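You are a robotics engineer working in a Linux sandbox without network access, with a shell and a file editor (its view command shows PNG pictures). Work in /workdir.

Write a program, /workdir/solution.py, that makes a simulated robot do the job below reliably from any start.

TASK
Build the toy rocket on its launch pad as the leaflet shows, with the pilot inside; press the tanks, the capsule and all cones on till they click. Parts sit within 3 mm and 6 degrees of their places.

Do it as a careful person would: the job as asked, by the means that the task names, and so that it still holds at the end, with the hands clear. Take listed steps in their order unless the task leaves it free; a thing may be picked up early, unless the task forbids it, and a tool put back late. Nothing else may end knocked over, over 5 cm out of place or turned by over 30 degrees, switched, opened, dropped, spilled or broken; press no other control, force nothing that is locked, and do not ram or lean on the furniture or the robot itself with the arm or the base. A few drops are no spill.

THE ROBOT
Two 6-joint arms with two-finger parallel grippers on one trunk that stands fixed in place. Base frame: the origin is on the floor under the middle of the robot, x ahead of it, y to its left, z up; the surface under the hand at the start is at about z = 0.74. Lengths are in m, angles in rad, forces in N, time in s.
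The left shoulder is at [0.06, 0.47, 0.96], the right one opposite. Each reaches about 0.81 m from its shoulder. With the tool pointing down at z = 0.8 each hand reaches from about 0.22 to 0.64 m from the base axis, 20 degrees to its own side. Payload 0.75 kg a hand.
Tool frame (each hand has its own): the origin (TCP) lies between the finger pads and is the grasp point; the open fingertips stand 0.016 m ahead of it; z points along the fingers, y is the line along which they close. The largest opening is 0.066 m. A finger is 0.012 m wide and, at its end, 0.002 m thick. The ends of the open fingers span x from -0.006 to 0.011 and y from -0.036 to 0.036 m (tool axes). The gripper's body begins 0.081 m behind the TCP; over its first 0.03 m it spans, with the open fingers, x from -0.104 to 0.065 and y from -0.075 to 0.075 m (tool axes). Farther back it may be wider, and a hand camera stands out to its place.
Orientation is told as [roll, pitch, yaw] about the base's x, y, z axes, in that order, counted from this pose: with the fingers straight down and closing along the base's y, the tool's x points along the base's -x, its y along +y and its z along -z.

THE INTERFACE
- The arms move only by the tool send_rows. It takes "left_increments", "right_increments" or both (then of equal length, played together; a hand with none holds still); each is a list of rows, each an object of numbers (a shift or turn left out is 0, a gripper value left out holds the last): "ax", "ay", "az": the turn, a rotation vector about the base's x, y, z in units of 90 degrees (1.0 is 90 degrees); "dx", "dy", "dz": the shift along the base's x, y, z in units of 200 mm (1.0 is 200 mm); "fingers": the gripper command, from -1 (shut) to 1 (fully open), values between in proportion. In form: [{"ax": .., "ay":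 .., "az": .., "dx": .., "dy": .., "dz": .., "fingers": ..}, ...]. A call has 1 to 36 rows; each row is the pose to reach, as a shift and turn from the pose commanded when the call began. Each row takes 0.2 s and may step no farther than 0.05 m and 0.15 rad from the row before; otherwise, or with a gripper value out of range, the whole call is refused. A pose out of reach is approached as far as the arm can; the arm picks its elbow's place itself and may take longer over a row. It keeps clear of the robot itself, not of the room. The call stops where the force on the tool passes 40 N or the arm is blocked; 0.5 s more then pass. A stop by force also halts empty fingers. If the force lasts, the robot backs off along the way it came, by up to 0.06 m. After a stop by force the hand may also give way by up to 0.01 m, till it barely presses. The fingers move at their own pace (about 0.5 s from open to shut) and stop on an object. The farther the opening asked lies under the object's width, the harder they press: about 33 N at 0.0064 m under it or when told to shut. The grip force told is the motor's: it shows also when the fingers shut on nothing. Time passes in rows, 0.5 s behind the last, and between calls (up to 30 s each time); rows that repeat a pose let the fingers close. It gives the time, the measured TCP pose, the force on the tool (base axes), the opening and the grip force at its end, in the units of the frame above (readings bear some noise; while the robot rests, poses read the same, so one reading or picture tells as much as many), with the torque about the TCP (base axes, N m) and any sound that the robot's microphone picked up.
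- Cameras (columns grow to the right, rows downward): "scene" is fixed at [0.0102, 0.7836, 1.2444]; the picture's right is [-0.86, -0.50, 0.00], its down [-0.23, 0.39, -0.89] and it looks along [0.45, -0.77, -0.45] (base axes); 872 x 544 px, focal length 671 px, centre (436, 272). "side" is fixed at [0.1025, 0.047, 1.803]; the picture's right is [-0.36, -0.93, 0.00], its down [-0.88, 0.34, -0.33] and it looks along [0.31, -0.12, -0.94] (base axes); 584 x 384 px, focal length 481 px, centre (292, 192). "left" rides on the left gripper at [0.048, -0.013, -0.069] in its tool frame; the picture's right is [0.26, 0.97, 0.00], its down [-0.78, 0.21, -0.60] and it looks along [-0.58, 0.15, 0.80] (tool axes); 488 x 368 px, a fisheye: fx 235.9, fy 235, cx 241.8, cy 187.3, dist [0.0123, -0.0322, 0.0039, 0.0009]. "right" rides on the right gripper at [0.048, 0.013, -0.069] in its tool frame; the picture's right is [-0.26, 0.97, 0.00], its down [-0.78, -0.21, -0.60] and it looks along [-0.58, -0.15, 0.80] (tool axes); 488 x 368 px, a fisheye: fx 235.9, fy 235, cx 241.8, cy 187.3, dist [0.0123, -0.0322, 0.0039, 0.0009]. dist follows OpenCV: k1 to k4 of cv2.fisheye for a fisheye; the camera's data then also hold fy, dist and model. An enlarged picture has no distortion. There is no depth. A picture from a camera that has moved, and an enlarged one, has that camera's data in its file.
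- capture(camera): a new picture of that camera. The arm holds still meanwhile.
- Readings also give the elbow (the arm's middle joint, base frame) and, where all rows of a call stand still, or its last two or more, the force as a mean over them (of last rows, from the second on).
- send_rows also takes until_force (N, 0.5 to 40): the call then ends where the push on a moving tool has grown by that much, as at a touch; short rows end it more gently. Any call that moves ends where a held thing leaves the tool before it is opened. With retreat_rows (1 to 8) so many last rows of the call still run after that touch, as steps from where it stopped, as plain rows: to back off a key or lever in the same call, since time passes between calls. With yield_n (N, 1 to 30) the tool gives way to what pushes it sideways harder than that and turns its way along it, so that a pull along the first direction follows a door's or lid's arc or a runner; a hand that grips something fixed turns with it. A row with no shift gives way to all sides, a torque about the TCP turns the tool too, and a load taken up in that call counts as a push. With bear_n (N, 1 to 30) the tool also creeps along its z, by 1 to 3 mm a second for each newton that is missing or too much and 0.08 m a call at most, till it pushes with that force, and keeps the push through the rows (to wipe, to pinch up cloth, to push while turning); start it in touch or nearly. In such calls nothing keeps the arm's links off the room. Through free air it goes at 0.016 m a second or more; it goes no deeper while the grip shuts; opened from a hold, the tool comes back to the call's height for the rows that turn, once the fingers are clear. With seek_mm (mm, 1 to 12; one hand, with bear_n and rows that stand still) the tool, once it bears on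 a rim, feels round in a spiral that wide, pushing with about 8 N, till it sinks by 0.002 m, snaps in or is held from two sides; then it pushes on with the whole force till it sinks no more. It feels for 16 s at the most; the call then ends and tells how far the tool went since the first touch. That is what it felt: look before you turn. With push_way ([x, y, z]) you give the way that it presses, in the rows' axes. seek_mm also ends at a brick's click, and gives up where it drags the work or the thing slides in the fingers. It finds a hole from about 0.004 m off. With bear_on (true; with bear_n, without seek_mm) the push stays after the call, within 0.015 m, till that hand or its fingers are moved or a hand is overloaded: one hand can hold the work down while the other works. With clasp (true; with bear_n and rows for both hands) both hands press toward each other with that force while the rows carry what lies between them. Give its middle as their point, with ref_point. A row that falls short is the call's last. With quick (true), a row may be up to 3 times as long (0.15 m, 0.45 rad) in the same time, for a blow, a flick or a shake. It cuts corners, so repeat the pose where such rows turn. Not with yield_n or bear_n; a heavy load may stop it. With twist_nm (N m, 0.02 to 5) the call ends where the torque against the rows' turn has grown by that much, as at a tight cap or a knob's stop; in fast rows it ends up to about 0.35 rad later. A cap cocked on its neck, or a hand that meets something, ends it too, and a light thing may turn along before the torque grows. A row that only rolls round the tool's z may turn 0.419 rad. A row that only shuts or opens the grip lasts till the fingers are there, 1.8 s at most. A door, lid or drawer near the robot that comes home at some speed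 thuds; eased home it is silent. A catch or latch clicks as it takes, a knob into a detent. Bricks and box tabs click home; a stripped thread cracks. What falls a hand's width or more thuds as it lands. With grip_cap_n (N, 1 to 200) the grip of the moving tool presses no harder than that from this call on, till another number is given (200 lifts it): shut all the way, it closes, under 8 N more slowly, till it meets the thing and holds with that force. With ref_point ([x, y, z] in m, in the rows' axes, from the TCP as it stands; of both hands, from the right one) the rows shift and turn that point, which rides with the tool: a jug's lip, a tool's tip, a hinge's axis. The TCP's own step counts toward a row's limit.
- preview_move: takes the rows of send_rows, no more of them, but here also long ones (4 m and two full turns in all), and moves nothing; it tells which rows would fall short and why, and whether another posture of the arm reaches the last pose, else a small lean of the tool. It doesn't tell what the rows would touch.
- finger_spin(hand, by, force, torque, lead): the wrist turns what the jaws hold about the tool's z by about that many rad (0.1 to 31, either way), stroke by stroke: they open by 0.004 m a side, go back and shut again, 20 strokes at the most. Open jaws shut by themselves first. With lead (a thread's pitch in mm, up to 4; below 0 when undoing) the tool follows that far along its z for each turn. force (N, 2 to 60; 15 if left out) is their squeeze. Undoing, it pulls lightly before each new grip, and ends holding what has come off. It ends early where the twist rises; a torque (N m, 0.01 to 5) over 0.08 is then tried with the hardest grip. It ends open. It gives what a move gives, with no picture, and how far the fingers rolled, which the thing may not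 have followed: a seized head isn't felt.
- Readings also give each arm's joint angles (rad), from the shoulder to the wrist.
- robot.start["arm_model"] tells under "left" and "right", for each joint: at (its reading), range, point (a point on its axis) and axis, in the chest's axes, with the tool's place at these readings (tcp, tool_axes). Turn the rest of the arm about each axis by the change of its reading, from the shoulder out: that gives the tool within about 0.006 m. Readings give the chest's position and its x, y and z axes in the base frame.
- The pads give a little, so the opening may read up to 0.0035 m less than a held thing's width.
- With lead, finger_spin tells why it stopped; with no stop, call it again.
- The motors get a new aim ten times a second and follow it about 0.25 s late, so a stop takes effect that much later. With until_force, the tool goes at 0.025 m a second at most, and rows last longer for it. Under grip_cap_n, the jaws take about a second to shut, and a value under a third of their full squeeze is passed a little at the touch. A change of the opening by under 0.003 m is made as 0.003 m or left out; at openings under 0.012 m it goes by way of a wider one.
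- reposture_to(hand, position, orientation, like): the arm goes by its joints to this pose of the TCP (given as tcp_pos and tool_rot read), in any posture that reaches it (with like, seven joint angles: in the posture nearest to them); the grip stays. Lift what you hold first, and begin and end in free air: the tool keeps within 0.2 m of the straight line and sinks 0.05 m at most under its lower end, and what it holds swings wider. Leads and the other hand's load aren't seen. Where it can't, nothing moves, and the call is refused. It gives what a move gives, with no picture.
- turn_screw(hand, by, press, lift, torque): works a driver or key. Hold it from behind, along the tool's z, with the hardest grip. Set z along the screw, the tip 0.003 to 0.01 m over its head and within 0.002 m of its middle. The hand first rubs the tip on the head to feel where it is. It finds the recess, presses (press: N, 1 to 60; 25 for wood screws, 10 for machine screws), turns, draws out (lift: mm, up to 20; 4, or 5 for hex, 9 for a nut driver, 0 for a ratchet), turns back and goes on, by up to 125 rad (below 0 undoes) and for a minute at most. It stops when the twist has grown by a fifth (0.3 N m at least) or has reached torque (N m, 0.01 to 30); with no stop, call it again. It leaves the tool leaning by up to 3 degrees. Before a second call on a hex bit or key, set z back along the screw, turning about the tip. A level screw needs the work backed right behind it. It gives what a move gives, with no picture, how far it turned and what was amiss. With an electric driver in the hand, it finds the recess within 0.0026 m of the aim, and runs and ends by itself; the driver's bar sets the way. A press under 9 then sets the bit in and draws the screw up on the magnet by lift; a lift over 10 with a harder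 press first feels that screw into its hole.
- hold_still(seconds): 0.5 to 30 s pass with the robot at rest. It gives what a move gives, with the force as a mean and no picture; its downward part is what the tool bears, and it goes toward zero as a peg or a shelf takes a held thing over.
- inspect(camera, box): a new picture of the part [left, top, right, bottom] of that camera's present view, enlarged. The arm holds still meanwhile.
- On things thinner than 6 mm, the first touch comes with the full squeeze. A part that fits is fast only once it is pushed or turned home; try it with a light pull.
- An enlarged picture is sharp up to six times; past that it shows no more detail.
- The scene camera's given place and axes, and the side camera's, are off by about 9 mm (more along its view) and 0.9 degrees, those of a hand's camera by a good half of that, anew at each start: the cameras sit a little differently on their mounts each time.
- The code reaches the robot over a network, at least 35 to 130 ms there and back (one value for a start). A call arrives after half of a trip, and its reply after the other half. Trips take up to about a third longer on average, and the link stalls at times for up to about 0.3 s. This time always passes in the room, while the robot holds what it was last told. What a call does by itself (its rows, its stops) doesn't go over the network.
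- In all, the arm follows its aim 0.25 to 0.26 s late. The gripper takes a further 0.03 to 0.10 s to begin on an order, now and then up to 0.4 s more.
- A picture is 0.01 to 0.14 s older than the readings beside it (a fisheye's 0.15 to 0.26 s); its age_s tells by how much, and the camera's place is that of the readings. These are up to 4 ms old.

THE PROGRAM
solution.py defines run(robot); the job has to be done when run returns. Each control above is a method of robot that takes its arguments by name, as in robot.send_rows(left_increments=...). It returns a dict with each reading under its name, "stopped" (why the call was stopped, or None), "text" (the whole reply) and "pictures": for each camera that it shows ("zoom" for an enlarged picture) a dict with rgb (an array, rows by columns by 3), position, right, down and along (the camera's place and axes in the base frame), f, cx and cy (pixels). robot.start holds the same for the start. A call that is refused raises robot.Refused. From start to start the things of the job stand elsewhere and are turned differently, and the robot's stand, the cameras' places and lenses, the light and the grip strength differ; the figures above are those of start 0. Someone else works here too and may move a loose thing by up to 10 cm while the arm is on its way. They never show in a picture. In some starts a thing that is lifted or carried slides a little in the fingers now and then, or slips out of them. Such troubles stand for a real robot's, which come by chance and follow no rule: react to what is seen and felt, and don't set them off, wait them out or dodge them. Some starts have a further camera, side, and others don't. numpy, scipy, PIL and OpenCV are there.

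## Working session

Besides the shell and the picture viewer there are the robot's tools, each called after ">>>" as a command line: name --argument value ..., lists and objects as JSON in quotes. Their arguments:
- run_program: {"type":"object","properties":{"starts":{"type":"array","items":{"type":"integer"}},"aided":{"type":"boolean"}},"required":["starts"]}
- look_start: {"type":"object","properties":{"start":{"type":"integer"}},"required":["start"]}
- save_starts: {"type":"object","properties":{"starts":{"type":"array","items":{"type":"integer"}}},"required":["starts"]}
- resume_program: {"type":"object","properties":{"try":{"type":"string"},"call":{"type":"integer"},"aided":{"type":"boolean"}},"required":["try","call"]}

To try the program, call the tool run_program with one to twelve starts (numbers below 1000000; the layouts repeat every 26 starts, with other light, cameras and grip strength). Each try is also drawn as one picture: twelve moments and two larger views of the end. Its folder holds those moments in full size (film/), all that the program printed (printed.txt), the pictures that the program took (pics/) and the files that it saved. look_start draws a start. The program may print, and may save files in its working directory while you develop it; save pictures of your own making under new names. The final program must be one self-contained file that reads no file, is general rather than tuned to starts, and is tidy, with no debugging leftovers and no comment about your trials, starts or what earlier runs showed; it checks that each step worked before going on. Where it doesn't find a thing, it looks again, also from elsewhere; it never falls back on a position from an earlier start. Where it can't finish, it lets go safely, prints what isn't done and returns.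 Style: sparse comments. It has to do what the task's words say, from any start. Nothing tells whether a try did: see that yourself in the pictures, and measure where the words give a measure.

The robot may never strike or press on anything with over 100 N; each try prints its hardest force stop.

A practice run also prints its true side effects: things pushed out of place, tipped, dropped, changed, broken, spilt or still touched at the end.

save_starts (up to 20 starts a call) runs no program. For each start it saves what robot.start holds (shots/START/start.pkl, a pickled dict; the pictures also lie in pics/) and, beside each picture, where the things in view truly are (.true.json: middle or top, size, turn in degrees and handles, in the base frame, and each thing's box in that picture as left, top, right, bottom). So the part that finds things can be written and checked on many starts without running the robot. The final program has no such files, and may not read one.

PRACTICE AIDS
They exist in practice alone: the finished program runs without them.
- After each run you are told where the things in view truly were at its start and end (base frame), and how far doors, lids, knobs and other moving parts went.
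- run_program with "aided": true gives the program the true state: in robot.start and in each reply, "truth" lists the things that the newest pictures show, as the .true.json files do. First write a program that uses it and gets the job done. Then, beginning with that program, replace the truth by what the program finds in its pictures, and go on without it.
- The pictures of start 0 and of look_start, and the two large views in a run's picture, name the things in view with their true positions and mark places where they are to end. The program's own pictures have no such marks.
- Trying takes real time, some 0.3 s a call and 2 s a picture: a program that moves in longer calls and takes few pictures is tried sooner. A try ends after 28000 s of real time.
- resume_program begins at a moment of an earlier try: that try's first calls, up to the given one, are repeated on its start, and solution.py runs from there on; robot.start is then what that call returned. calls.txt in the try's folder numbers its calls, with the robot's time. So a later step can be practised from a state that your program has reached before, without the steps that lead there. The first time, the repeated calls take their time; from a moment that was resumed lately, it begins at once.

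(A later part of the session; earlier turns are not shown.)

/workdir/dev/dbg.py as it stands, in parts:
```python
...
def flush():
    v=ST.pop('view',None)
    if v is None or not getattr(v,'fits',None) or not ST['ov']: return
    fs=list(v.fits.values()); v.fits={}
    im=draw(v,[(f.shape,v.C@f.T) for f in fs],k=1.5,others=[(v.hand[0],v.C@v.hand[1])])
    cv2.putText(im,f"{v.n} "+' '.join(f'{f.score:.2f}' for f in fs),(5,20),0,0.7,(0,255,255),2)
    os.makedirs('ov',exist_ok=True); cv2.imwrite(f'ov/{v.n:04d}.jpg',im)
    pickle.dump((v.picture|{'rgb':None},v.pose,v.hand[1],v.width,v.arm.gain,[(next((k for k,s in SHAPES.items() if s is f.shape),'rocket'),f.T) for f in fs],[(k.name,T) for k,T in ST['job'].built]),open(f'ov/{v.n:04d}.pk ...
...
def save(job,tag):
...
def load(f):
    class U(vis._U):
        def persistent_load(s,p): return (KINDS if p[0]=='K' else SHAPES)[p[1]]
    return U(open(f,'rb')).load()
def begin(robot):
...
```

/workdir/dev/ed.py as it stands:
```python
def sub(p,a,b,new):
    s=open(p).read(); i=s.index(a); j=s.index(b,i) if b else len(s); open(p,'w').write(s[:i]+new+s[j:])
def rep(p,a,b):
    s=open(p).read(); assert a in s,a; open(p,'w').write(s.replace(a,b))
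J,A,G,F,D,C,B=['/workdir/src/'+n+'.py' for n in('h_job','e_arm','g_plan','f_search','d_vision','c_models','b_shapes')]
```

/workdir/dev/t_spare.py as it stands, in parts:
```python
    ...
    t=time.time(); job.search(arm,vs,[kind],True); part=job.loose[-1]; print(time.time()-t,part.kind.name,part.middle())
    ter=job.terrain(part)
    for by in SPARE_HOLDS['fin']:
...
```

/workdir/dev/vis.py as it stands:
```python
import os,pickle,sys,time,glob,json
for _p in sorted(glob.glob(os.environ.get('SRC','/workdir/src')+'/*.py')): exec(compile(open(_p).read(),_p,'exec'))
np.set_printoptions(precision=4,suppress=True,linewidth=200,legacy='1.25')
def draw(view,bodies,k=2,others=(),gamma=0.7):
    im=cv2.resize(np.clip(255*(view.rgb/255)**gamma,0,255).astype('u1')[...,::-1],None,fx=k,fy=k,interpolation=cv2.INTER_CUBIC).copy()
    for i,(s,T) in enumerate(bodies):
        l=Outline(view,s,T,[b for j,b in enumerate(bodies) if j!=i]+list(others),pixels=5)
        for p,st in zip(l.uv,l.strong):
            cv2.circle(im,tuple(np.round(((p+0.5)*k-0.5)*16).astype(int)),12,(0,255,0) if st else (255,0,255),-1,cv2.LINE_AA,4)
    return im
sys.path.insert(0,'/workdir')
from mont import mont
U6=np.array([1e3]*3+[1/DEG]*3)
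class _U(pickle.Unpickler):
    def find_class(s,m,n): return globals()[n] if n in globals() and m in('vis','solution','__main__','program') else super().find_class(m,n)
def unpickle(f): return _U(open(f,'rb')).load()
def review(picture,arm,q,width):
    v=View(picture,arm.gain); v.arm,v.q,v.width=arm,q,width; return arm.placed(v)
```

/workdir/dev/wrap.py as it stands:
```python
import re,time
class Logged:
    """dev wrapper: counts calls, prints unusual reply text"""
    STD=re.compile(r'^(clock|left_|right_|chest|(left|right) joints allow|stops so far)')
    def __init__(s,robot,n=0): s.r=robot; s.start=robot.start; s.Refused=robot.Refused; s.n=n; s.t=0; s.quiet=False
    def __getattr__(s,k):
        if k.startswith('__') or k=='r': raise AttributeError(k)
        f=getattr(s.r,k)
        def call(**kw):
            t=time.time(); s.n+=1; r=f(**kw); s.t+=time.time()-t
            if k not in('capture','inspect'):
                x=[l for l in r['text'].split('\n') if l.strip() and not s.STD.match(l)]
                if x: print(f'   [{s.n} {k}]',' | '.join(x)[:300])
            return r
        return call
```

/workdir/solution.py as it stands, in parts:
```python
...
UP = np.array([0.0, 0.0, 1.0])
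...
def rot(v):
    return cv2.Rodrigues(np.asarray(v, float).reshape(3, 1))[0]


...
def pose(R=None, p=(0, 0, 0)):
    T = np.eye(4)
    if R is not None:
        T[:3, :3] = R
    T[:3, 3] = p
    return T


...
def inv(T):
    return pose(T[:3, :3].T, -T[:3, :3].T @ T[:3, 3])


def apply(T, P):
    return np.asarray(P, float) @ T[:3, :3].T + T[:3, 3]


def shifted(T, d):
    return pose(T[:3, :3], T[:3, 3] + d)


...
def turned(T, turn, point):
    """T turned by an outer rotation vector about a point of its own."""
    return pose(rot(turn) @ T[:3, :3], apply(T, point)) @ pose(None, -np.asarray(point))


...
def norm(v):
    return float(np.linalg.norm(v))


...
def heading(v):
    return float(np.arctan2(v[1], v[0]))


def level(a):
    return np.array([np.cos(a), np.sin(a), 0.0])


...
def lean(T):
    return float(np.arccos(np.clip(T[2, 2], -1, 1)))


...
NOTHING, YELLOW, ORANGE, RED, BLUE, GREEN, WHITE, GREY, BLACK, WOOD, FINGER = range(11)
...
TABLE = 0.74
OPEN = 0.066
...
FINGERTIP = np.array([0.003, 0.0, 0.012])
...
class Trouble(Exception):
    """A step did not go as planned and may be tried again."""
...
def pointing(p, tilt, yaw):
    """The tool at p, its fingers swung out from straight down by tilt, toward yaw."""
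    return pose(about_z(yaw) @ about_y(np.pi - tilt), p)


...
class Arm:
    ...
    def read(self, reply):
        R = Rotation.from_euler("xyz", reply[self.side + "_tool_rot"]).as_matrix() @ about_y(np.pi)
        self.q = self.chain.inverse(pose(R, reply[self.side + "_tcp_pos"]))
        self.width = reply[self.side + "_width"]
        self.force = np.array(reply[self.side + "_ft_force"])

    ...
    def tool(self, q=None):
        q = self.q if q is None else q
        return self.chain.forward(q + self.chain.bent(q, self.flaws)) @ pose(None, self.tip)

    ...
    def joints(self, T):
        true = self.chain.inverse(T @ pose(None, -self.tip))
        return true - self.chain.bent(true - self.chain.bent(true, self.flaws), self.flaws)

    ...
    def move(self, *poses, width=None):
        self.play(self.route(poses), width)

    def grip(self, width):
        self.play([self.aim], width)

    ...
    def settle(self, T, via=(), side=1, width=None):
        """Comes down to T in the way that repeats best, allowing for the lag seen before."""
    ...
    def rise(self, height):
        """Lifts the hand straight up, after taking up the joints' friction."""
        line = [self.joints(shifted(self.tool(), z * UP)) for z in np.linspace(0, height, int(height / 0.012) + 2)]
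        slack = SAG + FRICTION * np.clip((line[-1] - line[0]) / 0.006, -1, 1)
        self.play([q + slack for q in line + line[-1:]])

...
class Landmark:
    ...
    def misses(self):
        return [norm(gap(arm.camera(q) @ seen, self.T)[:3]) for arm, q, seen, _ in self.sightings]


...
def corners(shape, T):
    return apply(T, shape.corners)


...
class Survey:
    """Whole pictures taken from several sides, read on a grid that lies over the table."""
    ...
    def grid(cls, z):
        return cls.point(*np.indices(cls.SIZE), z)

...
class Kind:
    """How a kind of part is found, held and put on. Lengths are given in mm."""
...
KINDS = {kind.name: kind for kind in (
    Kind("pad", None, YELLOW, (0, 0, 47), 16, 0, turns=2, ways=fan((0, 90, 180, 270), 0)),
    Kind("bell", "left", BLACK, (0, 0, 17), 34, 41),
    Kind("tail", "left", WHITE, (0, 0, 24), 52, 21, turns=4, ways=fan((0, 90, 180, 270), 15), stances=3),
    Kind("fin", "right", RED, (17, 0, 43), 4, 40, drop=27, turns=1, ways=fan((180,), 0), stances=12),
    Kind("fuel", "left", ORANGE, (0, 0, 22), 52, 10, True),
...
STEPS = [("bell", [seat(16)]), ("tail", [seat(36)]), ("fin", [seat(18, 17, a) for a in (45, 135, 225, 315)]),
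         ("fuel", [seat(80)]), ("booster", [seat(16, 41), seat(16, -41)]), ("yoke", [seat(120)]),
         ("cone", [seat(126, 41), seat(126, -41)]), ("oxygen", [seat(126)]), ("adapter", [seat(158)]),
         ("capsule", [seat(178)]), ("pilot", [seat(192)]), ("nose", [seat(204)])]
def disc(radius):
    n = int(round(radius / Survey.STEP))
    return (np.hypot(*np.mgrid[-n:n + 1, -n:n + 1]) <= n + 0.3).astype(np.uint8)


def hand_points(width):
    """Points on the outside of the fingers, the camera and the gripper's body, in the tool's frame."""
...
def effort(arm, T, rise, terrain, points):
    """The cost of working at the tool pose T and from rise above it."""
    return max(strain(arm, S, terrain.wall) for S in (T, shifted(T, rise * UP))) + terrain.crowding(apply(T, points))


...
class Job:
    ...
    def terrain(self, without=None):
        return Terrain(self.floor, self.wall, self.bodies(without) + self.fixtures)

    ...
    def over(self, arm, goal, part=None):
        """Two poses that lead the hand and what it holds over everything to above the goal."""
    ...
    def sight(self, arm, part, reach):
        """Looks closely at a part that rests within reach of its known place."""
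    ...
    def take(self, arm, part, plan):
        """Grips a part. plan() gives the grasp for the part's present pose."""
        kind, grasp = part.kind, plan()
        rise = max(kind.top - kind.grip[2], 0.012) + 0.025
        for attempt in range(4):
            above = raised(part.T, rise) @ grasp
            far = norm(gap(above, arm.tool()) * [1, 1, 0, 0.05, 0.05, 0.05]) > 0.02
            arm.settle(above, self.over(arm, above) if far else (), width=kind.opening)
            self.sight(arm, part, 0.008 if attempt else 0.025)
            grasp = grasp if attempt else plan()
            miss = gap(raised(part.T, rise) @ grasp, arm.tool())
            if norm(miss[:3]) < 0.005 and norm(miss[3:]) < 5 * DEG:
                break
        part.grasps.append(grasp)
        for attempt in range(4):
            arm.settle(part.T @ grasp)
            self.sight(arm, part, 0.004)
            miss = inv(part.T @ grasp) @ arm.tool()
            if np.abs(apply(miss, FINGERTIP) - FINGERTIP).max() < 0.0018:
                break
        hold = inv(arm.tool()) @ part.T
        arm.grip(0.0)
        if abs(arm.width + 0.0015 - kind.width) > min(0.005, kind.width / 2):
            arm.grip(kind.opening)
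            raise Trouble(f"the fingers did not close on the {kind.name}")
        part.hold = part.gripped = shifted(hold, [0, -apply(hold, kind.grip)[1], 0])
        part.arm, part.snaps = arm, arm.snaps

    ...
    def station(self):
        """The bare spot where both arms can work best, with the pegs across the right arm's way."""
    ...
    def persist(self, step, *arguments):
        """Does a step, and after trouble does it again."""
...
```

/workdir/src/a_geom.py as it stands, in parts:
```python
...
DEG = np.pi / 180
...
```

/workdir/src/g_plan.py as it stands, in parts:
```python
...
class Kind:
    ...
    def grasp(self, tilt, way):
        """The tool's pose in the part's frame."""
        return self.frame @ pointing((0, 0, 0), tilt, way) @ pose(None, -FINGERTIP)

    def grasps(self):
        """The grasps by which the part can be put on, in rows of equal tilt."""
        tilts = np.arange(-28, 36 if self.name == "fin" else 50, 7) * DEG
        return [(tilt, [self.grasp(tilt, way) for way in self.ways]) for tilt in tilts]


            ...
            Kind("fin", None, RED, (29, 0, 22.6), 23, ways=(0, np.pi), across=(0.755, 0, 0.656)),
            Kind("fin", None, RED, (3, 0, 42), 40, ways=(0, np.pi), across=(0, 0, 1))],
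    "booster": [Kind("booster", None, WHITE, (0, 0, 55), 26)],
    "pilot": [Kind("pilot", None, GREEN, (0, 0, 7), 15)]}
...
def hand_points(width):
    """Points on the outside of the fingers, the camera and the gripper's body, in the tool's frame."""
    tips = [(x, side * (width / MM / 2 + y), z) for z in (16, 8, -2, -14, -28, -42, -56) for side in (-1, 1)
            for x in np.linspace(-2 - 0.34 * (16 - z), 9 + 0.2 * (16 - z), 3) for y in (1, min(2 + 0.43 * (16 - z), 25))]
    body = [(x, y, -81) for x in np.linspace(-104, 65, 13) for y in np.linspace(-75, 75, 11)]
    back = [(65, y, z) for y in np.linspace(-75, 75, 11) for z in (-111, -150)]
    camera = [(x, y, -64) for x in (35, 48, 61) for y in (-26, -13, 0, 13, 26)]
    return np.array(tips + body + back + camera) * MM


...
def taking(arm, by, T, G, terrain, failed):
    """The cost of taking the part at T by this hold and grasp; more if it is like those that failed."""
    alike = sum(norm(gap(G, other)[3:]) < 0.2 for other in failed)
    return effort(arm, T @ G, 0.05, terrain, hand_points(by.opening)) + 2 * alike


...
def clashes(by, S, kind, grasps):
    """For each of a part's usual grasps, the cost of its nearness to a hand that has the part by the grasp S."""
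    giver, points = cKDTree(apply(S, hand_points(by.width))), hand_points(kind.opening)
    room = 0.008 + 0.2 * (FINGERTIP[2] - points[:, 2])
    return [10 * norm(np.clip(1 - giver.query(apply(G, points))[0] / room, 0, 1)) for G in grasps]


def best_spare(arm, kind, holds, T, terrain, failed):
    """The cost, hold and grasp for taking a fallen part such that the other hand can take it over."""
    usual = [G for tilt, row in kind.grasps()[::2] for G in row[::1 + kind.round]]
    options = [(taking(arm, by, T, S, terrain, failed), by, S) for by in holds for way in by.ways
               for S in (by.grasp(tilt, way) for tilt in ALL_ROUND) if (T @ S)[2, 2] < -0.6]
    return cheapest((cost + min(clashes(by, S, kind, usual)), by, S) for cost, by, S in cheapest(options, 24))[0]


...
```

```bash
cd /workdir/dev; cat > /tmp/x.py <<'EOF'
from ed import *
rep(G,"    usual = [G for tilt, row in kind.grasps()[::2] for G in row[::1 + kind.round]]\n","    usual = [kind.grasp(28 * DEG, way) for way in kind.ways]\n")
rep(G,"""    back = [(65, y, z) for y in np.linspace(-75, 75, 11) for z in (-111, -150)]
""","""    back = [(x, y, z) for x, y, _ in body if x in (-104, 65) or abs(y) == 75 for z in (-111, -150)]
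""")
EOF
PYTHONPATH=. python /tmp/x.py; sed -i 's/    ter=job.terrain(part)/    job.pad.T=job.pad.T@spun(heading(job.other(arm).chain.shoulder-job.pad.T[:3,3])-heading((job.pad.T@dict(STEPS)["fin"][3])[:3,0])); ter=job.terrain(part)/; s/seat=job.handiest(taker,dict(STEPS)\[.fin.\])/seat=dict(STEPS)["fin"][3]/' t_spare.py; python t_spare.py | grep -v fallen
```

```text
19.34053134918213 fin [ 0.471  -0.2509  0.7689]
0.004 0.2 0.2 [-0.2998  0.2864 -0.91  ] [-0.9659  0.      0.2588] [ 17.  43.  81.  22.  70. -53.] 0.0076141357421875
   meet 1 [0.3148 0.1412 0.9444] 36 clash [0.0] G [-0.3584  0.     -0.9336] giver [ 0.8085  0.4668 -0.3584] [ 82.  37.  74. -80.  48. 101.] 1.4 taker [-0.2241 -0.1294 -0.9659] [-44.  15.  83. -14.  85. -71.] 0.4
0.023 32.7 32.7 [ 0.0868  0.6877 -0.7208] [-0.6543  0.07    0.753 ] [  9.  36. 109.  68.  45.  -6.] 0.007509946823120117
   meet 1 [0.33   0.0325 0.8644] 36 clash [0.0] G [-0.3584  0.     -0.9336] giver [0.07   0.9719 0.2246] [ 48.  46. 109. 142.  82. -72.] 2.2 taker [-0.     -0.2588 -0.9659] [ -54.   23.   86.  -10.   57. -139.] 1.5
0.04 96.6 64.1 [ 0.4958 -0.3374 -0.8002] [-0.5    0.866 -0.   ] [ 45.  40. 102. -55.  45. -70.] 0.008268594741821289
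   meet 1 [0.4    0.0825 0.8644] 36 clash [30.41363451132011] G [-0.3584  0.     -0.9336] giver [ 0.866   0.4045 -0.2939] [ 72.  47.  75. -98.  45.  -2.] 0.8 taker [-0.     -0.2588 -0.9659] [ -44.   25.   83.  -12.   60. -128.] 1.3
     spare 0.2 0.004 usual 287.6 [[0.418, 0.814, 0.403, 0.45], [-0.054, -0.421, 0.906, -0.278], [0.907, -0.401, -0.132, 0.754]]
<vis.Kind object at 0x7fe283a237a0>
19.162652730941772 fin [ 0.3681 -0.3408  0.7695]
0.004 0.4 0.4 [-0.0075  0.0664 -0.9978] [-0.9659  0.      0.2588] [ 18.  16. 126.   9.  36. -73.] 0.00806117057800293
   meet 1 [0.3148 0.1412 0.9444] 36 clash [0.0] G [-0.3584  0.     -0.9336] giver [ 0.8085  0.4668 -0.3584] [ 81.  36.  75. -77.  47. 101.] 1.4 taker [-0.2241 -0.1294 -0.9659] [-42.  14.  84. -18.  85. -71.] 0.5
0.023 13.8 13.8 [-0.4347  0.5587 -0.7063] [-0.5896 -0.4382  0.6785] [ -0.  35. 109.  39.  70. 151.] 0.0062100887298583984
   meet 1 [0.3212 0.1348 0.9444] 36 clash [0.0] G [-0.3584  0.     -0.9336] giver [0.0584 0.9776 0.2024] [ 57.  40.  94. 151.  60. 108.] 2.6 taker [-0.1294 -0.2241 -0.9659] [-42.   9.  92. -19.  75. -99.] 0.8
0.04 102.4 58.9 [-0.5102 -0.1595 -0.8452] [-0.866 -0.5    0.   ] [21. 42. 95.  5. 74. 26.] 0.00811147689819336
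   meet 1 [0.3912 0.0848 0.8644] 36 clash [39.52158390892031] G [-0.3584  0.     -0.9336] giver [-0.0827  0.8568 -0.509 ] [46. 45. 68. 72. 42. 19.] 0.5 taker [-0.1294 -0.2241 -0.9659] [-41.  29.  77. -19.  70. -97.] 0.8
     spare 0.4 0.004 usual 166.3 [[0.012, 1.0, 0.015, 0.367], [0.194, -0.017, 0.981, -0.375], [0.981, -0.009, -0.194, 0.754]]
<vis.Kind object at 0x7fe283a237a0>
```

```bash
cd /workdir/dev; cat > /tmp/x.py <<'EOF'
from ed import *
rep(G,""",
            Kind("fin", None, RED, (3, 0, 42), 40, ways=(0, np.pi), across=(0, 0, 1))],""","],")
EOF
PYTHONPATH=. python /tmp/x.py
cat > main_drop.py <<'EOF'
import sys; sys.path.insert(0,'/workdir/dev')
from dbg import *
# dev harness: lets chosen parts fall once, to practise the recovery
CFG=json.load(open('/workdir/dev/drop.json'))
def run(robot):
    out=sys.stdout; sys.stdout=open('log.txt','w',buffering=1)
    job,fresh=begin(robot); end='ALL DONE'
    rng=np.random.default_rng(int(abs(robot.start['left_tcp_pos'][0])*1e4)+CFG['seed'])
    drops=[list(d) for d in CFG['drops'] if rng.random()<d[2]]
    print('drops',drops)
    _pick=Job.pick
    def pick(self,kind,seats):
        part=_pick(self,kind,seats); arm=part.arm
        d=next((d for d in drops if d[0]==kind.name),None)
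        if d is None or part.awkward or lean(part.T)>.4: return part
        drops.remove(d)
        if d[1]=='here':
            arm.move(turned(arm.tool(),arm.tool()[:3,1]*rng.uniform(-.3,.3),FINGERTIP))
        else:
            room=cv2.erode(((self.free|(self.floor>TABLE))&(self.terrain().height<=TABLE+.007)).astype(np.uint8),disc(.05 if kind.name!='booster' else .08))>0
            spots=Survey.grid(TABLE)[room]; spot=spots[np.linalg.norm(spots[:,:2]-[rng.uniform(.35,.55),arm.sign*rng.uniform(.15,.4)],axis=1).argmin()]
            yaw=heading(spot-arm.chain.shoulder)+rng.uniform(-1.2,1.2)
            T=pointing(spot,0,yaw)@part.hold
            tilt=np.arcsin(T[:3,2]@level(yaw))
            G=pointing(spot,-np.sign(tilt or 1)*(.5 if kind.name!='fin' else 0)*(-1)*-1,yaw)
            G=max((pointing(spot,t,yaw) for t in (-.5,.6)),key=lambda G:lean(G@part.hold)) if kind.name!='fin' else pose(rot(level(yaw)*rng.choice([-.5,.5]))@pointing(spot,.3,yaw)[:3,:3],spot)
            G=shifted(G,(TABLE+.03-corners(part.shape,G@part.hold)[:,2].min())*UP)
            arm.move(*self.over(arm,G,part),G)
        arm.grip(OPEN); arm.rise(.05); print('DROPPED',d,part.T[:3,3],(arm.tool()@part.hold)[:3,3])
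        raise Trouble('dropped on purpose')
    Job.pick=pick
    try:
        job.persist(job.explore)
        print(job.pad.T[:3,3],heading(job.pad.T[:3,0])/DEG,(np.array(job.marks[0].misses())*1e3).round(1))
        print([(p.kind.name,(p.T[:2,3]*1e3).round().astype(int).tolist()) for p in job.loose])
        save(job,'explored')
        job.persist(job.move_pad,job.station(),np.pi); print(job.pad.T[:3,3],heading(job.pad.T[:3,0])/DEG); save(job,'pad')
        todo=[(KINDS[n],ss) for n,ss in STEPS for s in ss][:CFG['steps']]
        for kind,s in todo:
            job.persist(job.add,kind,s); save(job,kind.name)
        job.persist(job.leave)
    except Exception: end=traceback.format_exc(); print(end); end=end[-120:]
    flush(); sys.stdout=out
    print(len(job.built),'built;',sum(l.startswith('Trouble') for l in open('log.txt')),'troubles;',end)
_bm=vis.best_meeting
def bm(giver,taker,part,place,terrain):
    G,T=_bm(giver,taker,part,place,terrain); S=inv(part.hold)
    print('     meeting',T[:3,3],round(lean(T)/DEG),'clash',clashes(part.by,S,part.kind,[G]),(giver.joints(T@S)/DEG).round(),(taker.joints(T@G)/DEG).round()); return G,T
vis.best_meeting=bm
EOF
echo '{"seed":0,"steps":6,"drops":[["fin","here",1],["fin","flat",1]]}' > drop.json; cp main_drop.py ../solution.py
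```

```text
(no output)
```

>>> run_program --starts '[17,44,0,2,7,11]'

```text
start 17: the program ran to its end; ended at 620 s after 311 calls; force stops 0; side effects: none; picture: runs/032_start17/film.png
truly, at the start (base frame, m): launch pad middle [0.483, -0.036, 0.768], turned -88.0 degrees; engine bell middle [0.327, 0.402, 0.754], turned 114.0 degrees; tail section middle [0.354, 0.253, 0.773], turned -95.0 degrees; rocket fin middle [0.357, -0.257, 0.777], turned -88.0 degrees; rocket fin middle [0.362, -0.377, 0.777], turned -88.0 degrees; rocket fin middle [0.409, -0.255, 0.777], turned -88.0 degrees; rocket fin middle [0.414, -0.375, 0.777], turned -88.0 degrees; side booster middle [0.535, -0.211, 0.805], turned -88.0 degrees; side booster middle [0.543, -0.411, 0.805], turned -88.0 degrees; booster yoke middle [0.497, -0.313, 0.763], turned -88.0 degrees; toy pilot middle [0.406, 0.158, 0.762], turned -83.0 degrees; fuel tank middle [0.346, 0.165, 0.774], turned -95.0 degrees; booster cone middle [0.305, -0.361, 0.758], turned 161.0 degrees; booster cone middle [0.41, -0.459, 0.759], turned -166.0 degrees; oxygen tank middle [0.501, 0.365, 0.767], turned 83.0 degrees; adapter cone middle [0.438, 0.245, 0.761], turned -95.0 degrees
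truly, at the end (base frame, m): launch pad middle [0.393, -0.037, 0.768], turned 97.0 degrees; engine bell middle [0.393, -0.037, 0.766], turned 116.0 degrees; tail section middle [0.393, -0.037, 0.803], turned 97.0 degrees; rocket fin middle [0.423, -0.061, 0.788], turned -38.0 degrees; rocket fin middle [0.416, -0.007, 0.788], turned 52.0 degrees; rocket fin middle [0.369, -0.067, 0.788], turned -128.0 degrees; rocket fin middle [0.363, -0.014, 0.788], turned 141.0 degrees; side booster middle [0.537, -0.216, 0.805], turned -86.0 degrees; side booster middle [0.552, -0.416, 0.805], turned -86.0 degrees; booster yoke middle [0.502, -0.319, 0.763], turned -86.0 degrees; toy pilot middle [0.406, 0.158, 0.762], turned -83.0 degrees; fuel tank middle [0.346, 0.165, 0.774], turned -95.0 degrees; booster cone middle [0.311, -0.361, 0.755], turned 161.0 degrees; booster cone middle [0.418, -0.468, 0.759], turned -166.0 degrees; oxygen tank middle [0.501, 0.365, 0.767], turned 83.0 degrees; adapter cone middle [0.438, 0.245, 0.761], turned -95.0 degrees
6 built; 2 troubles; ALL DONE

start 44: the program ran to its end; ended at 591 s after 304 calls; force stops 0; side effects: none; picture: runs/032_start44/film.png
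truly, at the start (base frame, m): launch pad middle [0.54, 0.047, 0.768], turned -57.0 degrees; engine bell middle [0.422, 0.408, 0.756], turned 3.0 degrees; tail section middle [0.453, 0.306, 0.773], turned -90.0 degrees; rocket fin middle [0.483, -0.173, 0.777], turned -106.0 degrees; rocket fin middle [0.45, -0.288, 0.777], turned -106.0 degrees; rocket fin middle [0.533, -0.187, 0.777], turned -106.0 degrees; rocket fin middle [0.5, -0.302, 0.777], turned -106.0 degrees; side booster middle [0.667, -0.185, 0.805], turned -106.0 degrees; side booster middle [0.612, -0.377, 0.805], turned -106.0 degrees; booster yoke middle [0.599, -0.27, 0.763], turned -106.0 degrees; toy pilot middle [0.578, 0.215, 0.762], turned 137.0 degrees; fuel tank middle [0.452, 0.218, 0.774], turned -90.0 degrees; booster cone middle [0.603, -0.167, 0.761], turned -106.0 degrees; booster cone middle [0.469, -0.359, 0.761], turned 34.0 degrees; oxygen tank middle [0.5, 0.386, 0.767], turned -149.0 degrees; adapter cone middle [0.537, 0.306, 0.761], turned -90.0 degrees
truly, at the end (base frame, m): launch pad middle [0.431, -0.014, 0.768], turned 100.0 degrees; engine bell middle [0.431, -0.014, 0.766], turned 131.0 degrees; tail section middle [0.43, -0.014, 0.803], turned 100.0 degrees; rocket fin middle [0.452, 0.017, 0.788], turned 55.0 degrees; rocket fin middle [0.408, -0.045, 0.788], turned -125.0 degrees; rocket fin middle [0.462, -0.036, 0.788], turned -35.0 degrees; rocket fin middle [0.399, 0.008, 0.788], turned 145.0 degrees; side booster middle [0.67, -0.185, 0.805], turned -105.0 degrees; side booster middle [0.617, -0.378, 0.805], turned -104.0 degrees; booster yoke middle [0.602, -0.27, 0.763], turned -105.0 degrees; toy pilot middle [0.579, 0.215, 0.762], turned 137.0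 degrees; fuel tank middle [0.453, 0.218, 0.774], turned -90.0 degrees; booster cone middle [0.606, -0.168, 0.761], turned -105.0 degrees; booster cone middle [0.473, -0.361, 0.761], turned 34.0 degrees; oxygen tank middle [0.5, 0.386, 0.767], turned -149.0 degrees; adapter cone middle [0.537, 0.306, 0.761], turned -90.0 degrees
6 built; 2 troubles; ALL DONE

start 0: the program ran to its end; ended at 614 s after 306 calls; force stops 0; side effects: none; picture: runs/032_start0/film.png
truly, at the start (base frame, m): launch pad middle [0.454, -0.064, 0.768], turned -80.0 degrees; engine bell middle [0.379, 0.411, 0.754], turned 82.0 degrees; tail section middle [0.361, 0.303, 0.773], turned -5.0 degrees; rocket fin middle [0.37, -0.288, 0.777], turned -78.0 degrees; rocket fin middle [0.395, -0.405, 0.777], turned -78.0 degrees; rocket fin middle [0.421, -0.277, 0.777], turned -78.0 degrees; rocket fin middle [0.446, -0.394, 0.777], turned -78.0 degrees; side booster middle [0.538, -0.212, 0.805], turned -78.0 degrees; side booster middle [0.58, -0.408, 0.805], turned -78.0 degrees; booster yoke middle [0.518, -0.319, 0.763], turned -78.0 degrees; toy pilot middle [0.526, 0.288, 0.762], turned -69.0 degrees; fuel tank middle [0.368, 0.177, 0.774], turned -90.0 degrees; booster cone middle [0.473, -0.226, 0.761], turned -78.0 degrees; booster cone middle [0.309, -0.259, 0.758], turned -41.0 degrees; oxygen tank middle [0.577, 0.384, 0.767], turned -15.0 degrees; adapter cone middle [0.452, 0.265, 0.761], turned -90.0 degrees
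truly, at the end (base frame, m): launch pad middle [0.371, -0.032, 0.768], turned 64.0 degrees; engine bell middle [0.371, -0.031, 0.766], turned 53.0 degrees; tail section middle [0.371, -0.031, 0.803], turned 154.0 degrees; rocket fin middle [0.358, 0.005, 0.788], turned 109.0 degrees; rocket fin middle [0.384, -0.067, 0.788], turned -71.0 degrees; rocket fin middle [0.407, -0.018, 0.788], turned 19.0 degrees; rocket fin middle [0.335, -0.044, 0.788], turned -161.0 degrees; side booster middle [0.542, -0.212, 0.805], turned -77.0 degrees; side booster middle [0.586, -0.407, 0.805], turned -77.0 degrees; booster yoke middle [0.523, -0.318, 0.763], turned -77.0 degrees; toy pilot middle [0.526, 0.288, 0.762], turned -69.0 degrees; fuel tank middle [0.368, 0.177, 0.774], turned -90.0 degrees; booster cone middle [0.478, -0.226, 0.761], turned -77.0 degrees; booster cone middle [0.312, -0.259, 0.758], turned -43.0 degrees; oxygen tank middle [0.577, 0.384, 0.767], turned -15.0 degrees; adapter cone middle [0.452, 0.265, 0.761], turned -90.0 degrees
6 built; 2 troubles; ALL DONE

start 2: the program ran to its end; ended at 537 s after 280 calls; force stops 6, the hardest at 56 N; side effects: none; picture: runs/032_start2/film.png
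truly, at the start (base frame, m): launch pad middle [0.54, -0.008, 0.768], turned -70.0 degrees; engine bell middle [0.437, 0.408, 0.754], turned 126.0 degrees; tail section middle [0.468, 0.265, 0.773], turned -90.0 degrees; rocket fin middle [0.454, -0.244, 0.777], turned -88.0 degrees; rocket fin middle [0.459, -0.364, 0.777], turned -88.0 degrees; rocket fin middle [0.506, -0.242, 0.777], turned -88.0 degrees; rocket fin middle [0.511, -0.362, 0.777], turned -88.0 degrees; side booster middle [0.633, -0.198, 0.805], turned -88.0 degrees; side booster middle [0.641, -0.398, 0.805], turned -88.0 degrees; booster yoke middle [0.595, -0.299, 0.763], turned -88.0 degrees; toy pilot middle [0.634, 0.309, 0.762], turned -90.0 degrees; fuel tank middle [0.468, 0.177, 0.774], turned -90.0 degrees; booster cone middle [0.409, -0.424, 0.758], turned -64.0 degrees; booster cone middle [0.547, -0.444, 0.759], turned 85.0 degrees; oxygen tank middle [0.539, 0.395, 0.767], turned 77.0 degrees; adapter cone middle [0.576, 0.292, 0.761], turned -52.0 degrees
truly, at the end (base frame, m): launch pad middle [0.434, -0.019, 0.768], turned -41.0 degrees; engine bell middle [0.435, -0.019, 0.766], turned -7.0 degrees; tail section middle [0.435, -0.019, 0.803], turned -41.0 degrees; rocket fin middle [0.382, -0.204, 0.743], turned -152.0 degrees; rocket fin middle [0.397, -0.021, 0.788], turned -176.0 degrees; rocket fin middle [0.507, -0.204, 0.77], turned 82.0 degrees; rocket fin middle [0.438, -0.057, 0.788], turned -86.0 degrees; side booster middle [0.637, -0.198, 0.805], turned -88.0 degrees; side booster middle [0.645, -0.397, 0.805], turned -88.0 degrees; booster yoke middle [0.599, -0.299, 0.763], turned -88.0 degrees; toy pilot middle [0.635, 0.309, 0.762], turned -90.0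 degrees; fuel tank middle [0.468, 0.177, 0.774], turned -90.0 degrees; booster cone middle [0.411, -0.424, 0.758], turned -64.0 degrees; booster cone middle [0.55, -0.444, 0.759], turned 83.0 degrees; oxygen tank middle [0.539, 0.395, 0.767], turned 77.0 degrees; adapter cone middle [0.577, 0.292, 0.761], turned -52.0 degrees
4 built; 8 troubles; on the tool passed its limit at 45 N (the readings are from after the stop); the commanded pose is now the measured one

start 7: the program ran to its end; ended at 588 s after 301 calls; force stops 0; side effects: none; picture: runs/032_start7/film.png
truly, at the start (base frame, m): launch pad middle [0.526, 0.017, 0.768], turned -96.0 degrees; engine bell middle [0.407, 0.362, 0.754], turned -48.0 degrees; tail section middle [0.473, 0.259, 0.773], turned -86.0 degrees; rocket fin middle [0.478, -0.201, 0.777], turned -108.0 degrees; rocket fin middle [0.44, -0.315, 0.777], turned -108.0 degrees; rocket fin middle [0.527, -0.217, 0.777], turned -108.0 degrees; rocket fin middle [0.49, -0.331, 0.777], turned -108.0 degrees; side booster middle [0.661, -0.22, 0.805], turned -108.0 degrees; side booster middle [0.599, -0.41, 0.805], turned -108.0 degrees; booster yoke middle [0.59, -0.302, 0.763], turned -108.0 degrees; toy pilot middle [0.62, 0.173, 0.762], turned 136.0 degrees; fuel tank middle [0.479, 0.171, 0.774], turned -86.0 degrees; booster cone middle [0.598, -0.199, 0.761], turned -108.0 degrees; booster cone middle [0.498, -0.403, 0.761], turned 144.0 degrees; oxygen tank middle [0.597, 0.347, 0.767], turned 12.0 degrees; adapter cone middle [0.557, 0.265, 0.761], turned -86.0 degrees
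truly, at the end (base frame, m): launch pad middle [0.425, -0.033, 0.768], turned 59.0 degrees; engine bell middle [0.425, -0.034, 0.766], turned 118.0 degrees; tail section middle [0.425, -0.033, 0.803], turned 59.0 degrees; rocket fin middle [0.435, -0.07, 0.788], turned -76.0 degrees; rocket fin middle [0.462, -0.024, 0.788], turned 14.0 degrees; rocket fin middle [0.416, 0.004, 0.788], turned 104.0 degrees; rocket fin middle [0.388, -0.043, 0.788], turned -166.0 degrees; side booster middle [0.662, -0.22, 0.805], turned -108.0 degrees; side booster middle [0.602, -0.411, 0.805], turned -108.0 degrees; booster yoke middle [0.592, -0.303, 0.763], turned -108.0 degrees; toy pilot middle [0.62, 0.173, 0.762], turned 136.0 degrees; fuel tank middle [0.479, 0.171, 0.774], turned -86.0 degrees; booster cone middle [0.6, -0.2, 0.761], turned -108.0 degrees; booster cone middle [0.5, -0.405, 0.761], turned 144.0 degrees; oxygen tank middle [0.597, 0.347, 0.767], turned 12.0 degrees; adapter cone middle [0.557, 0.265, 0.761], turned -86.0 degrees
6 built; 3 troubles; ALL DONE

start 11: the program ran to its end; ended at 636 s after 317 calls; force stops 0; side effects: none; picture: runs/032_start11/film.png
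truly, at the start (base frame, m): launch pad middle [0.369, -0.041, 0.768], turned -108.0 degrees; engine bell middle [0.519, 0.317, 0.756], turned -115.0 degrees; tail section middle [0.318, 0.215, 0.773], turned -90.0 degrees; rocket fin middle [0.321, -0.324, 0.777], turned -99.0 degrees; rocket fin middle [0.302, -0.442, 0.777], turned -99.0 degrees; rocket fin middle [0.372, -0.332, 0.777], turned -99.0 degrees; rocket fin middle [0.353, -0.45, 0.777], turned -99.0 degrees; side booster middle [0.505, -0.314, 0.805], turned -99.0 degrees; side booster middle [0.473, -0.512, 0.805], turned -99.0 degrees; booster yoke middle [0.447, -0.406, 0.763], turned -99.0 degrees; toy pilot middle [0.465, 0.237, 0.762], turned -111.0 degrees; fuel tank middle [0.318, 0.127, 0.774], turned -90.0 degrees; booster cone middle [0.27, -0.49, 0.761], turned 137.0 degrees; booster cone middle [0.345, -0.507, 0.761], turned 126.0 degrees; oxygen tank middle [0.426, 0.361, 0.765], turned 169.0 degrees; adapter cone middle [0.402, 0.215, 0.761], turned -90.0 degrees
truly, at the end (base frame, m): launch pad middle [0.377, -0.03, 0.768], turned 50.0 degrees; engine bell middle [0.377, -0.03, 0.766], turned -154.0 degrees; tail section middle [0.377, -0.03, 0.803], turned 51.0 degrees; rocket fin middle [0.339, -0.034, 0.788], turned -174.0 degrees; rocket fin middle [0.381, -0.068, 0.788], turned -84.0 degrees; rocket fin middle [0.373, 0.008, 0.788], turned 96.0 degrees; rocket fin middle [0.415, -0.026, 0.788], turned 6.0 degrees; side booster middle [0.512, -0.316, 0.805], turned -99.0 degrees; side booster middle [0.481, -0.513, 0.805], turned -99.0 degrees; booster yoke middle [0.455, -0.408, 0.763], turned -99.0 degrees; toy pilot middle [0.466, 0.237, 0.762], turned -110.0 degrees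; fuel tank middle [0.32, 0.126, 0.774], turned -90.0 degrees; booster cone middle [0.278, -0.493, 0.761], turned 137.0 degrees; booster cone middle [0.353, -0.51, 0.761], turned 127.0 degrees; oxygen tank middle [0.427, 0.36, 0.765], turned 170.0 degrees; adapter cone middle [0.403, 0.215, 0.761], turned -90.0 degrees
6 built; 2 troubles; ALL DONE
```

```bash
cd /workdir; for s in 17 44 0 7 11; do echo "## $s"; grep -E "DROPPED|spare|meeting|Trouble|width|stopped" runs/032_start$s/log.txt | grep -A30 DROPPED | cut -c1-150; done; echo; sed -n '/DROPPED/,$p' runs/032_start2/log.txt | grep -vE "^ {7}[0-9]|enter|down" | cut -c1-230 | head -70
```

```text
## 17
DROPPED ['fin', 'here', 1] [ 0.4054 -0.2303  0.7459] [ 0.4089 -0.2287  0.8375]
Trouble: dropped on purpose.
     width 3.0 of 4
DROPPED ['fin', 'flat', 1] [ 0.4131 -0.3504  0.7457] [ 0.3743 -0.1914  0.8162]
Trouble: dropped on purpose.
     width 3.0 of 4
     width 3.0 of 4
     spare 0.5 0.004 usual 148.4 [[0.025, 0.989, -0.146, 0.415], [0.039, 0.145, 0.989, -0.246], [0.999, -0.031, -0.035, 0.747]]
     width 2.7 of 4
     meeting [0.3102 0.1386 0.8661] 43 clash [0.9275765142354592] [ 80.  42.  75. -72.  43. 101.] [-42.  18.  94. -19.  71. -67.]
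     width 3.0 of 4
     spare 20.3 0.023 usual 288.6 [[-0.81, -0.085, -0.581, 0.381], [-0.583, 0.001, 0.813, -0.181], [-0.068, 0.996, -0.05, 0.75]]
     width 51.0 of 52
     width 51.0 of 52
     width 21.9 of 23
     meeting [0.3497 0.0159 1.037 ] 24 clash [0.0] [  76.   43.   90. -132.   91.  -18.] [-55.  -1.  98.  -8.  36.   7.]
     width 3.0 of 4
## 44
DROPPED ['fin', 'here', 1] [ 0.5062 -0.277   0.746 ] [ 0.5023 -0.2889  0.8269]
Trouble: dropped on purpose.
     width 3.1 of 4
DROPPED ['fin', 'flat', 1] [ 0.4577 -0.2642  0.746 ] [ 0.4095 -0.1957  0.8186]
Trouble: dropped on purpose.
     width 3.1 of 4
     width 3.1 of 4
     spare 59.4 0.023 usual 270.9 [[-0.986, 0.112, -0.125, 0.395], [0.126, 0.0, -0.992, -0.171], [-0.111, -0.994, -0.014, 0.745]]
     width 22.0 of 23
     meeting [0.3521 0.0441 0.8661] 43 clash [0.0] [ 46.  42. 104. 134.  66. -59.] [-62.  25.  84.  12.  60. 129.]
     width 2.9 of 4
     spare 76.1 0.004 usual 379.9 [[-0.461, -0.762, -0.454, 0.507], [-0.65, -0.057, 0.758, -0.32], [-0.604, 0.644, -0.469, 0.783]]
     width 51.0 of 52
     width 49.8 of 52
     width 2.9 of 4
     meeting [0.3402 0.012  1.037 ] 24 clash [0.0] [  50.   52.   84.  144.  101. -139.] [-51.   2.  95. -25.  41.  37.]
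     width 3.1 of 4
## 0
DROPPED ['fin', 'here', 1] [ 0.445  -0.3768  0.7495] [ 0.4459 -0.3703  0.8379]
Trouble: dropped on purpose.
     width 3.1 of 4
DROPPED ['fin', 'flat', 1] [ 0.3717 -0.2703  0.7484] [ 0.4387 -0.1858  0.8176]
Trouble: dropped on purpose.
     width 3.1 of 4
     width 3.1 of 4
     spare 0.3 0.004 usual 163.1 [[-0.028, 0.983, -0.181, 0.448], [0.18, 0.183, 0.967, -0.399], [0.983, -0.005, -0.182, 0.755]]
     width 2.8 of 4
     meeting [0.3227 0.0229 0.8685] 50 clash [0.0] [ 56.  43. 117. 155.  81.   7.] [ -53.   25.   84.  -11.   66. -123.]
     width 3.1 of 4
     spare 35.7 0.023 usual 362.8 [[0.371, -0.022, 0.928, 0.398], [0.929, 0.017, -0.37, -0.169], [-0.007, 1.0, 0.027, 0.741]]
     width 51.0 of 52
     width 50.8 of 52
     width 22.1 of 23
     meeting [0.327  0.1492 0.9416] 23 clash [0.8115557621805458] [ 56.  46.  78. 114.  60. -71.] [-53.  10.  89.   7.  83. -68.]
     width 3.1 of 4
## 7
DROPPED ['fin', 'here', 1] [ 0.5088 -0.2999  0.7467] [ 0.511  -0.2992  0.8353]
Trouble: dropped on purpose.
     width 3.1 of 4
DROPPED ['fin', 'flat', 1] [ 0.5438 -0.1855  0.7457] [ 0.4065 -0.2807  0.8147]
Trouble: dropped on purpose.
     width 3.1 of 4
     width 3.1 of 4
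     spare 0.2 0.004 usual 261.4 [[0.022, 0.942, 0.334, 0.497], [0.162, -0.334, 0.929, -0.321], [0.987, 0.033, -0.16, 0.754]]
     width 2.7 of 4
     meeting [0.3102 0.1386 0.8661] 43 clash [0.14042170276925273] [ 81.  42.  75. -76.  47.  98.] [-43.  19.  93. -17.  73. -68.]
     width 3.1 of 4
     spare 2.7 0.023 usual 404.3 [[-0.627, -0.101, 0.772, 0.38], [0.773, 0.045, 0.633, -0.291], [-0.099, 0.994, 0.05, 0.749]]
     width 49.9 of 52
     width 51.1 of 52
     width 21.8 of 23
     meeting [0.4085 0.0852 0.944 ] 3 clash [0.14013419499811164] [  73.   45.   80. -121.   58.   -5.] [-45.  13.  88.  -9.  55.  18.]
     width 3.1 of 4
## 11
DROPPED ['fin', 'here', 1] [ 0.3279 -0.3018  0.7436] [ 0.3367 -0.2962  0.8416]
Trouble: dropped on purpose.
     width 3.1 of 4
DROPPED ['fin', 'flat', 1] [ 0.3824 -0.3095  0.7429] [ 0.4382 -0.1884  0.8143]
Trouble: dropped on purpose.
     width 3.1 of 4
     width 3.1 of 4
     spare 0.3 0.004 usual 139.7 [[0.028, 0.978, 0.209, 0.331], [0.115, -0.21, 0.971, -0.319], [0.993, -0.003, -0.118, 0.751]]
     width 2.8 of 4
     meeting [0.3057 0.136  0.9485] 50 clash [0.0] [  82.   40.   79. -102.   60.  -57.] [-44.  15.  84. -11.  86. -72.]
     width 3.1 of 4
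     spare 49.6 0.023 usual 516.2 [[0.302, 0.04, 0.952, 0.385], [-0.953, 0.034, 0.301, -0.163], [-0.021, -0.999, 0.048, 0.74]]
     width 51.0 of 52
     width 21.8 of 23
     meeting [0.4045 0.0831 0.8644] 36 clash [0.0] [  69.   49.   87. -125.   67.   71.] [ -46.   23.   86.   -5.   58. -146.]
     width 3.1 of 4

DROPPED ['fin', 'here', 1] [ 0.5123 -0.2143  0.7447] [ 0.5112 -0.2116  0.8297]
Trouble: dropped on purpose.
     fallen [(0.5, array([ 0.507, -0.2  ,  0.776]), 0), (0.36, array([ 0.521, -0.229,  0.776]), 0), (0.37, array([ 0.501, -0.179,  0.776]), 0), (0.18, array([ 0.522, -0.183,  0.776]), 0), (0.67, array([ 0.51 , -0.2  ,  0.769]), 99
     present 3.2 3.2 0
     sight fin 0.73 [ 0.2  0.1 -0.7 -0.6  0.8  0.5]
     sight fin 0.69 [-0.2  0.1  0.6 -0.   0.2  0.1]
     width 3.2 of 4
DROPPED ['fin', 'flat', 1] [ 0.4611 -0.2163  0.7455] [ 0.4299 -0.1516  0.8199]
Trouble: dropped on purpose.
     fallen [(0.27, array([ 0.376, -0.201,  0.776]), 0), (0.24, array([ 0.394, -0.188,  0.776]), 0), (0.18, array([ 0.355, -0.192,  0.776]), 0), (0.25, array([ 0.397, -0.211,  0.776]), 0), (0.68, array([ 0.384, -0.189,  0.743]), 8
     present 3.2 3.2 0
     sight fin 0.70 [-0.   1.1  3.3 -1.   0.3 -0.4]
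     sight fin 0.60 [ 0.1 -0.   0.1 -0.2  0.   0.1]
     width 3.2 of 4
     check [-0.4 -0.2  0.6  0.2  0.8 -0.5] 0.75 0.58
== fin call 170 cpu 81 wall 471 mem 255
     present 7.7 7.7 0
     sight fin 0.71 [ 0.9  0.5  1.7 -0.9  0.6 -0.9]
     sight fin 0.57 [ 0.  -0.1  0.2 -0.2  0.   0. ]
     width 3.2 of 4
     check [-0.8  0.7 -0.7  0.5 -0.8 -0. ] 0.71 0.59
== fin call 194 cpu 86 wall 512 mem 255
     spare 30.4 0.023 usual 274.6 [[-0.859, 0.054, 0.509, 0.387], [-0.508, 0.029, -0.861, -0.152], [-0.061, -0.998, 0.002, 0.744]]
     present 7.0 7.0 0
     sight fin 0.78 [ 0.2  1.3 -1.  -0.4  1.  -0.5]
     sight fin 0.75 [ 0.1  0.   1.6  0.4 -0.3  0. ]
     sight fin 0.76 [ 0.3  0.1  0.1 -0.1  0.1  0. ]
     sight fin 0.74 [-0.1  0.   0.1  0.4 -0.2  0.1]
     sight fin 0.76 [-0.   0.1 -0.2 -0.1  0.2  0. ]
   [205 send_rows] stopped in row 1 (right hand): the force on the tool passed its limit at 54 N (the readings are from after the stop); the commanded pose is now the measured one
Trouble: the right arm stopped in row 1 (right hand): the force on the tool passed its limit at 54 N (the readings are from after the stop); the commanded pose is now the measured one.
     spare 23.7 0.023 usual 275.6 [[-0.863, 0.038, 0.504, 0.387], [-0.503, 0.031, -0.864, -0.15], [-0.049, -0.999, -0.008, 0.745]]
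     present 7.0 7.0 0
     sight fin 0.75 [-0.4 -5.8 -0.1  0.4 -0.9  0.6]
     sight fin 0.77 [ 0.   1.7 -0.8 -0.5  1.   0. ]
     sight fin 0.77 [ 0.4  0.1  1.1 -0.  -0.3  0. ]
     sight fin 0.76 [ 0.1 -0.1  0.   0.1 -0.   0. ]
     sight fin 0.76 [-0.   0.1  0.   0.1  0.   0. ]
     sight fin 0.76 [ 0.2 -0.2 -0.   0.  -0.   0. ]
   [222 send_rows] stopped in row 1 (right hand): the force on the tool passed its limit at 56 N (the readings are from after the stop); the commanded pose is now the measured one
Trouble: the right arm stopped in row 1 (right hand): the force on the tool passed its limit at 56 N (the readings are from after the stop); the commanded pose is now the measured one.
     spare 24.1 0.023 usual 275.8 [[-0.857, 0.042, 0.513, 0.387], [-0.512, 0.035, -0.858, -0.154], [-0.054, -0.999, -0.008, 0.745]]
     present 7.0 7.0 0
     sight fin 0.75 [ 4.2 -8.8 -0.4  0.6 -1.  -1.8]
     sight fin 0.76 [ 0.4  1.5  0.2 -0.3  1.6  0.2]
     sight fin 0.71 [0.7 0.5 1.  0.4 0.1 0.1]
     sight fin 0.72 [-0.3 -0.   0.1  0.3 -0.1  0. ]
     sight fin 0.71 [ 0.3 -0.1  0.4  0.2 -0.   0. ]
   [237 send_rows] stopped in row 7 (right hand): the force on the tool passed its limit at 45 N (the readings are from after the stop); the commanded pose is now the measured one
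Trouble: the right arm stopped in row 7 (right hand): the force on the tool passed its limit at 45 N (the readings are from after the stop); the commanded pose is now the measured one.
     spare 19.8 0.023 usual 281.0 [[-0.87, 0.035, 0.491, 0.393], [-0.489, 0.053, -0.87, -0.161], [-0.056, -0.998, -0.029, 0.746]]
     present 7.0 7.0 0
     sight fin 0.76 [-1.7 -2.4 -1.3 -0.1 -1.3 -0.2]
     sight fin 0.73 [ 0.9  0.6  0.8 -0.6  0.2 -0.1]
     sight fin 0.74 [-0.2 -0.1  0.1 -0.1  0.1 -0. ]
     sight fin 0.74 [-0.2 -0.1 -0.2  0.   0.   0. ]
   [249 send_rows] stopped in row 7 (right hand): the force on the tool passed its limit at 46 N (the readings are from after the stop); the commanded pose is now the measured one
Trouble: the right arm stopped in row 7 (right hand): the force on the tool passed its limit at 46 N (the readings are from after the stop); the commanded pose is now the measured one.
     spare 24.4 0.023 usual 274.7 [[-0.871, 0.052, 0.488, 0.392], [-0.486, 0.038, -0.873, -0.163], [-0.064, -0.998, -0.008, 0.746]]
     present 7.0 7.0 0
     sight fin 0.76 [ 0.2 -0.2 -0.6  0.5 -0.7  0. ]
     sight fin 0.76 [ 0.2  2.1  0.1 -0.1  1.6  0.1]
     sight fin 0.75 [ 0.   0.   0.   0.2  0.4 -0. ]
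     sight fin 0.71 [ 0.4  0.3  1.1  0.2 -0.3  0.1]
     sight fin 0.71 [ 0.2 -0.2 -0.2  0.1 -0.   0. ]
     sight fin 0.73 [ 0.   0.2 -0.1 -0.1  0.2 -0. ]
   [265 send_rows] stopped in row 7 (right hand): the force on the tool passed its limit at 48 N (the readings are from after the stop); the commanded pose is now the measured one
Trouble: the right arm stopped in row 7 (right hand): the force on the tool passed its limit at 48 N (the readings are from after the stop); the commanded pose is now the measured one.
     spare 22.4 0.023 usual 281.0 [[-0.87, 0.032, 0.492, 0.393], [-0.49, 0.05, -0.87, -0.161], [-0.052, -0.998, -0.028, 0.746]]
     present 7.0 7.0 0
```

```bash
cd /workdir/dev; cat > /tmp/x.py <<'EOF'
from ed import *
rep(G,'''    def grasps(self):''','''    def reach(self, T, G):
        """The tool's pose for the grasp G of a part at T, with the fingertips kept off what it lies on."""
        floor = min(corners(self.shape, T)[:, 2].min(), TABLE + 0.008)
        depth = floor - apply(T @ G, hand_points(self.opening))[:, 2].min()
        return shifted(T @ G, np.clip(depth, 0, 0.005) * UP)

    def grasps(self):''')
rep(G,"effort(arm, T @ G, 0.05, terrain, hand_points(by.opening))","effort(arm, by.reach(T, G), 0.05, terrain, hand_points(by.opening))")
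rep(J,"""            arm.settle(part.T @ grasp)
            self.sight(arm, part, 0.004)
            miss = inv(part.T @ grasp) @ arm.tool()
""","""            arm.settle(by.reach(part.T, grasp))
            self.sight(arm, part, 0.004)
            miss = inv(by.reach(part.T, grasp)) @ arm.tool()
""")
EOF
PYTHONPATH=. python /tmp/x.py; python t_spare.py | grep spare
python - <<'EOF'
import re
s=open('main_drop.py').read()
s=s.replace("            G=pointing(spot,-np.sign(tilt or 1)*(.5 if kind.name!='fin' else 0)*(-1)*-1,yaw)\n","")
s=s.replace("for t in (-.5,.6))","for t in (-.6,.9))")
open('main_drop.py','w').write(s)
EOF
echo '{"seed":1,"steps":17,"drops":[["fin","flat",0.5],["booster","flat",0.4],["booster","here",0.3],["cone","flat",0.4],["pilot","flat",0.5],["nose","flat",0.3],["yoke","here",0.3],["fuel","here",0.3],["tail","here",0.3],["adapter","here",0.3],["capsule","here",0.3],["oxygen","here",0.3]]}' > drop.json; cp main_drop.py ../solution.py
```

```text
     spare 0.2 0.004 usual 273.4 [[0.418, 0.814, 0.403, 0.45], [-0.054, -0.421, 0.906, -0.278], [0.907, -0.401, -0.132, 0.754]]
     spare 0.4 0.004 usual 151.8 [[0.012, 1.0, 0.015, 0.367], [0.194, -0.017, 0.981, -0.375], [0.981, -0.009, -0.194, 0.754]]
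```

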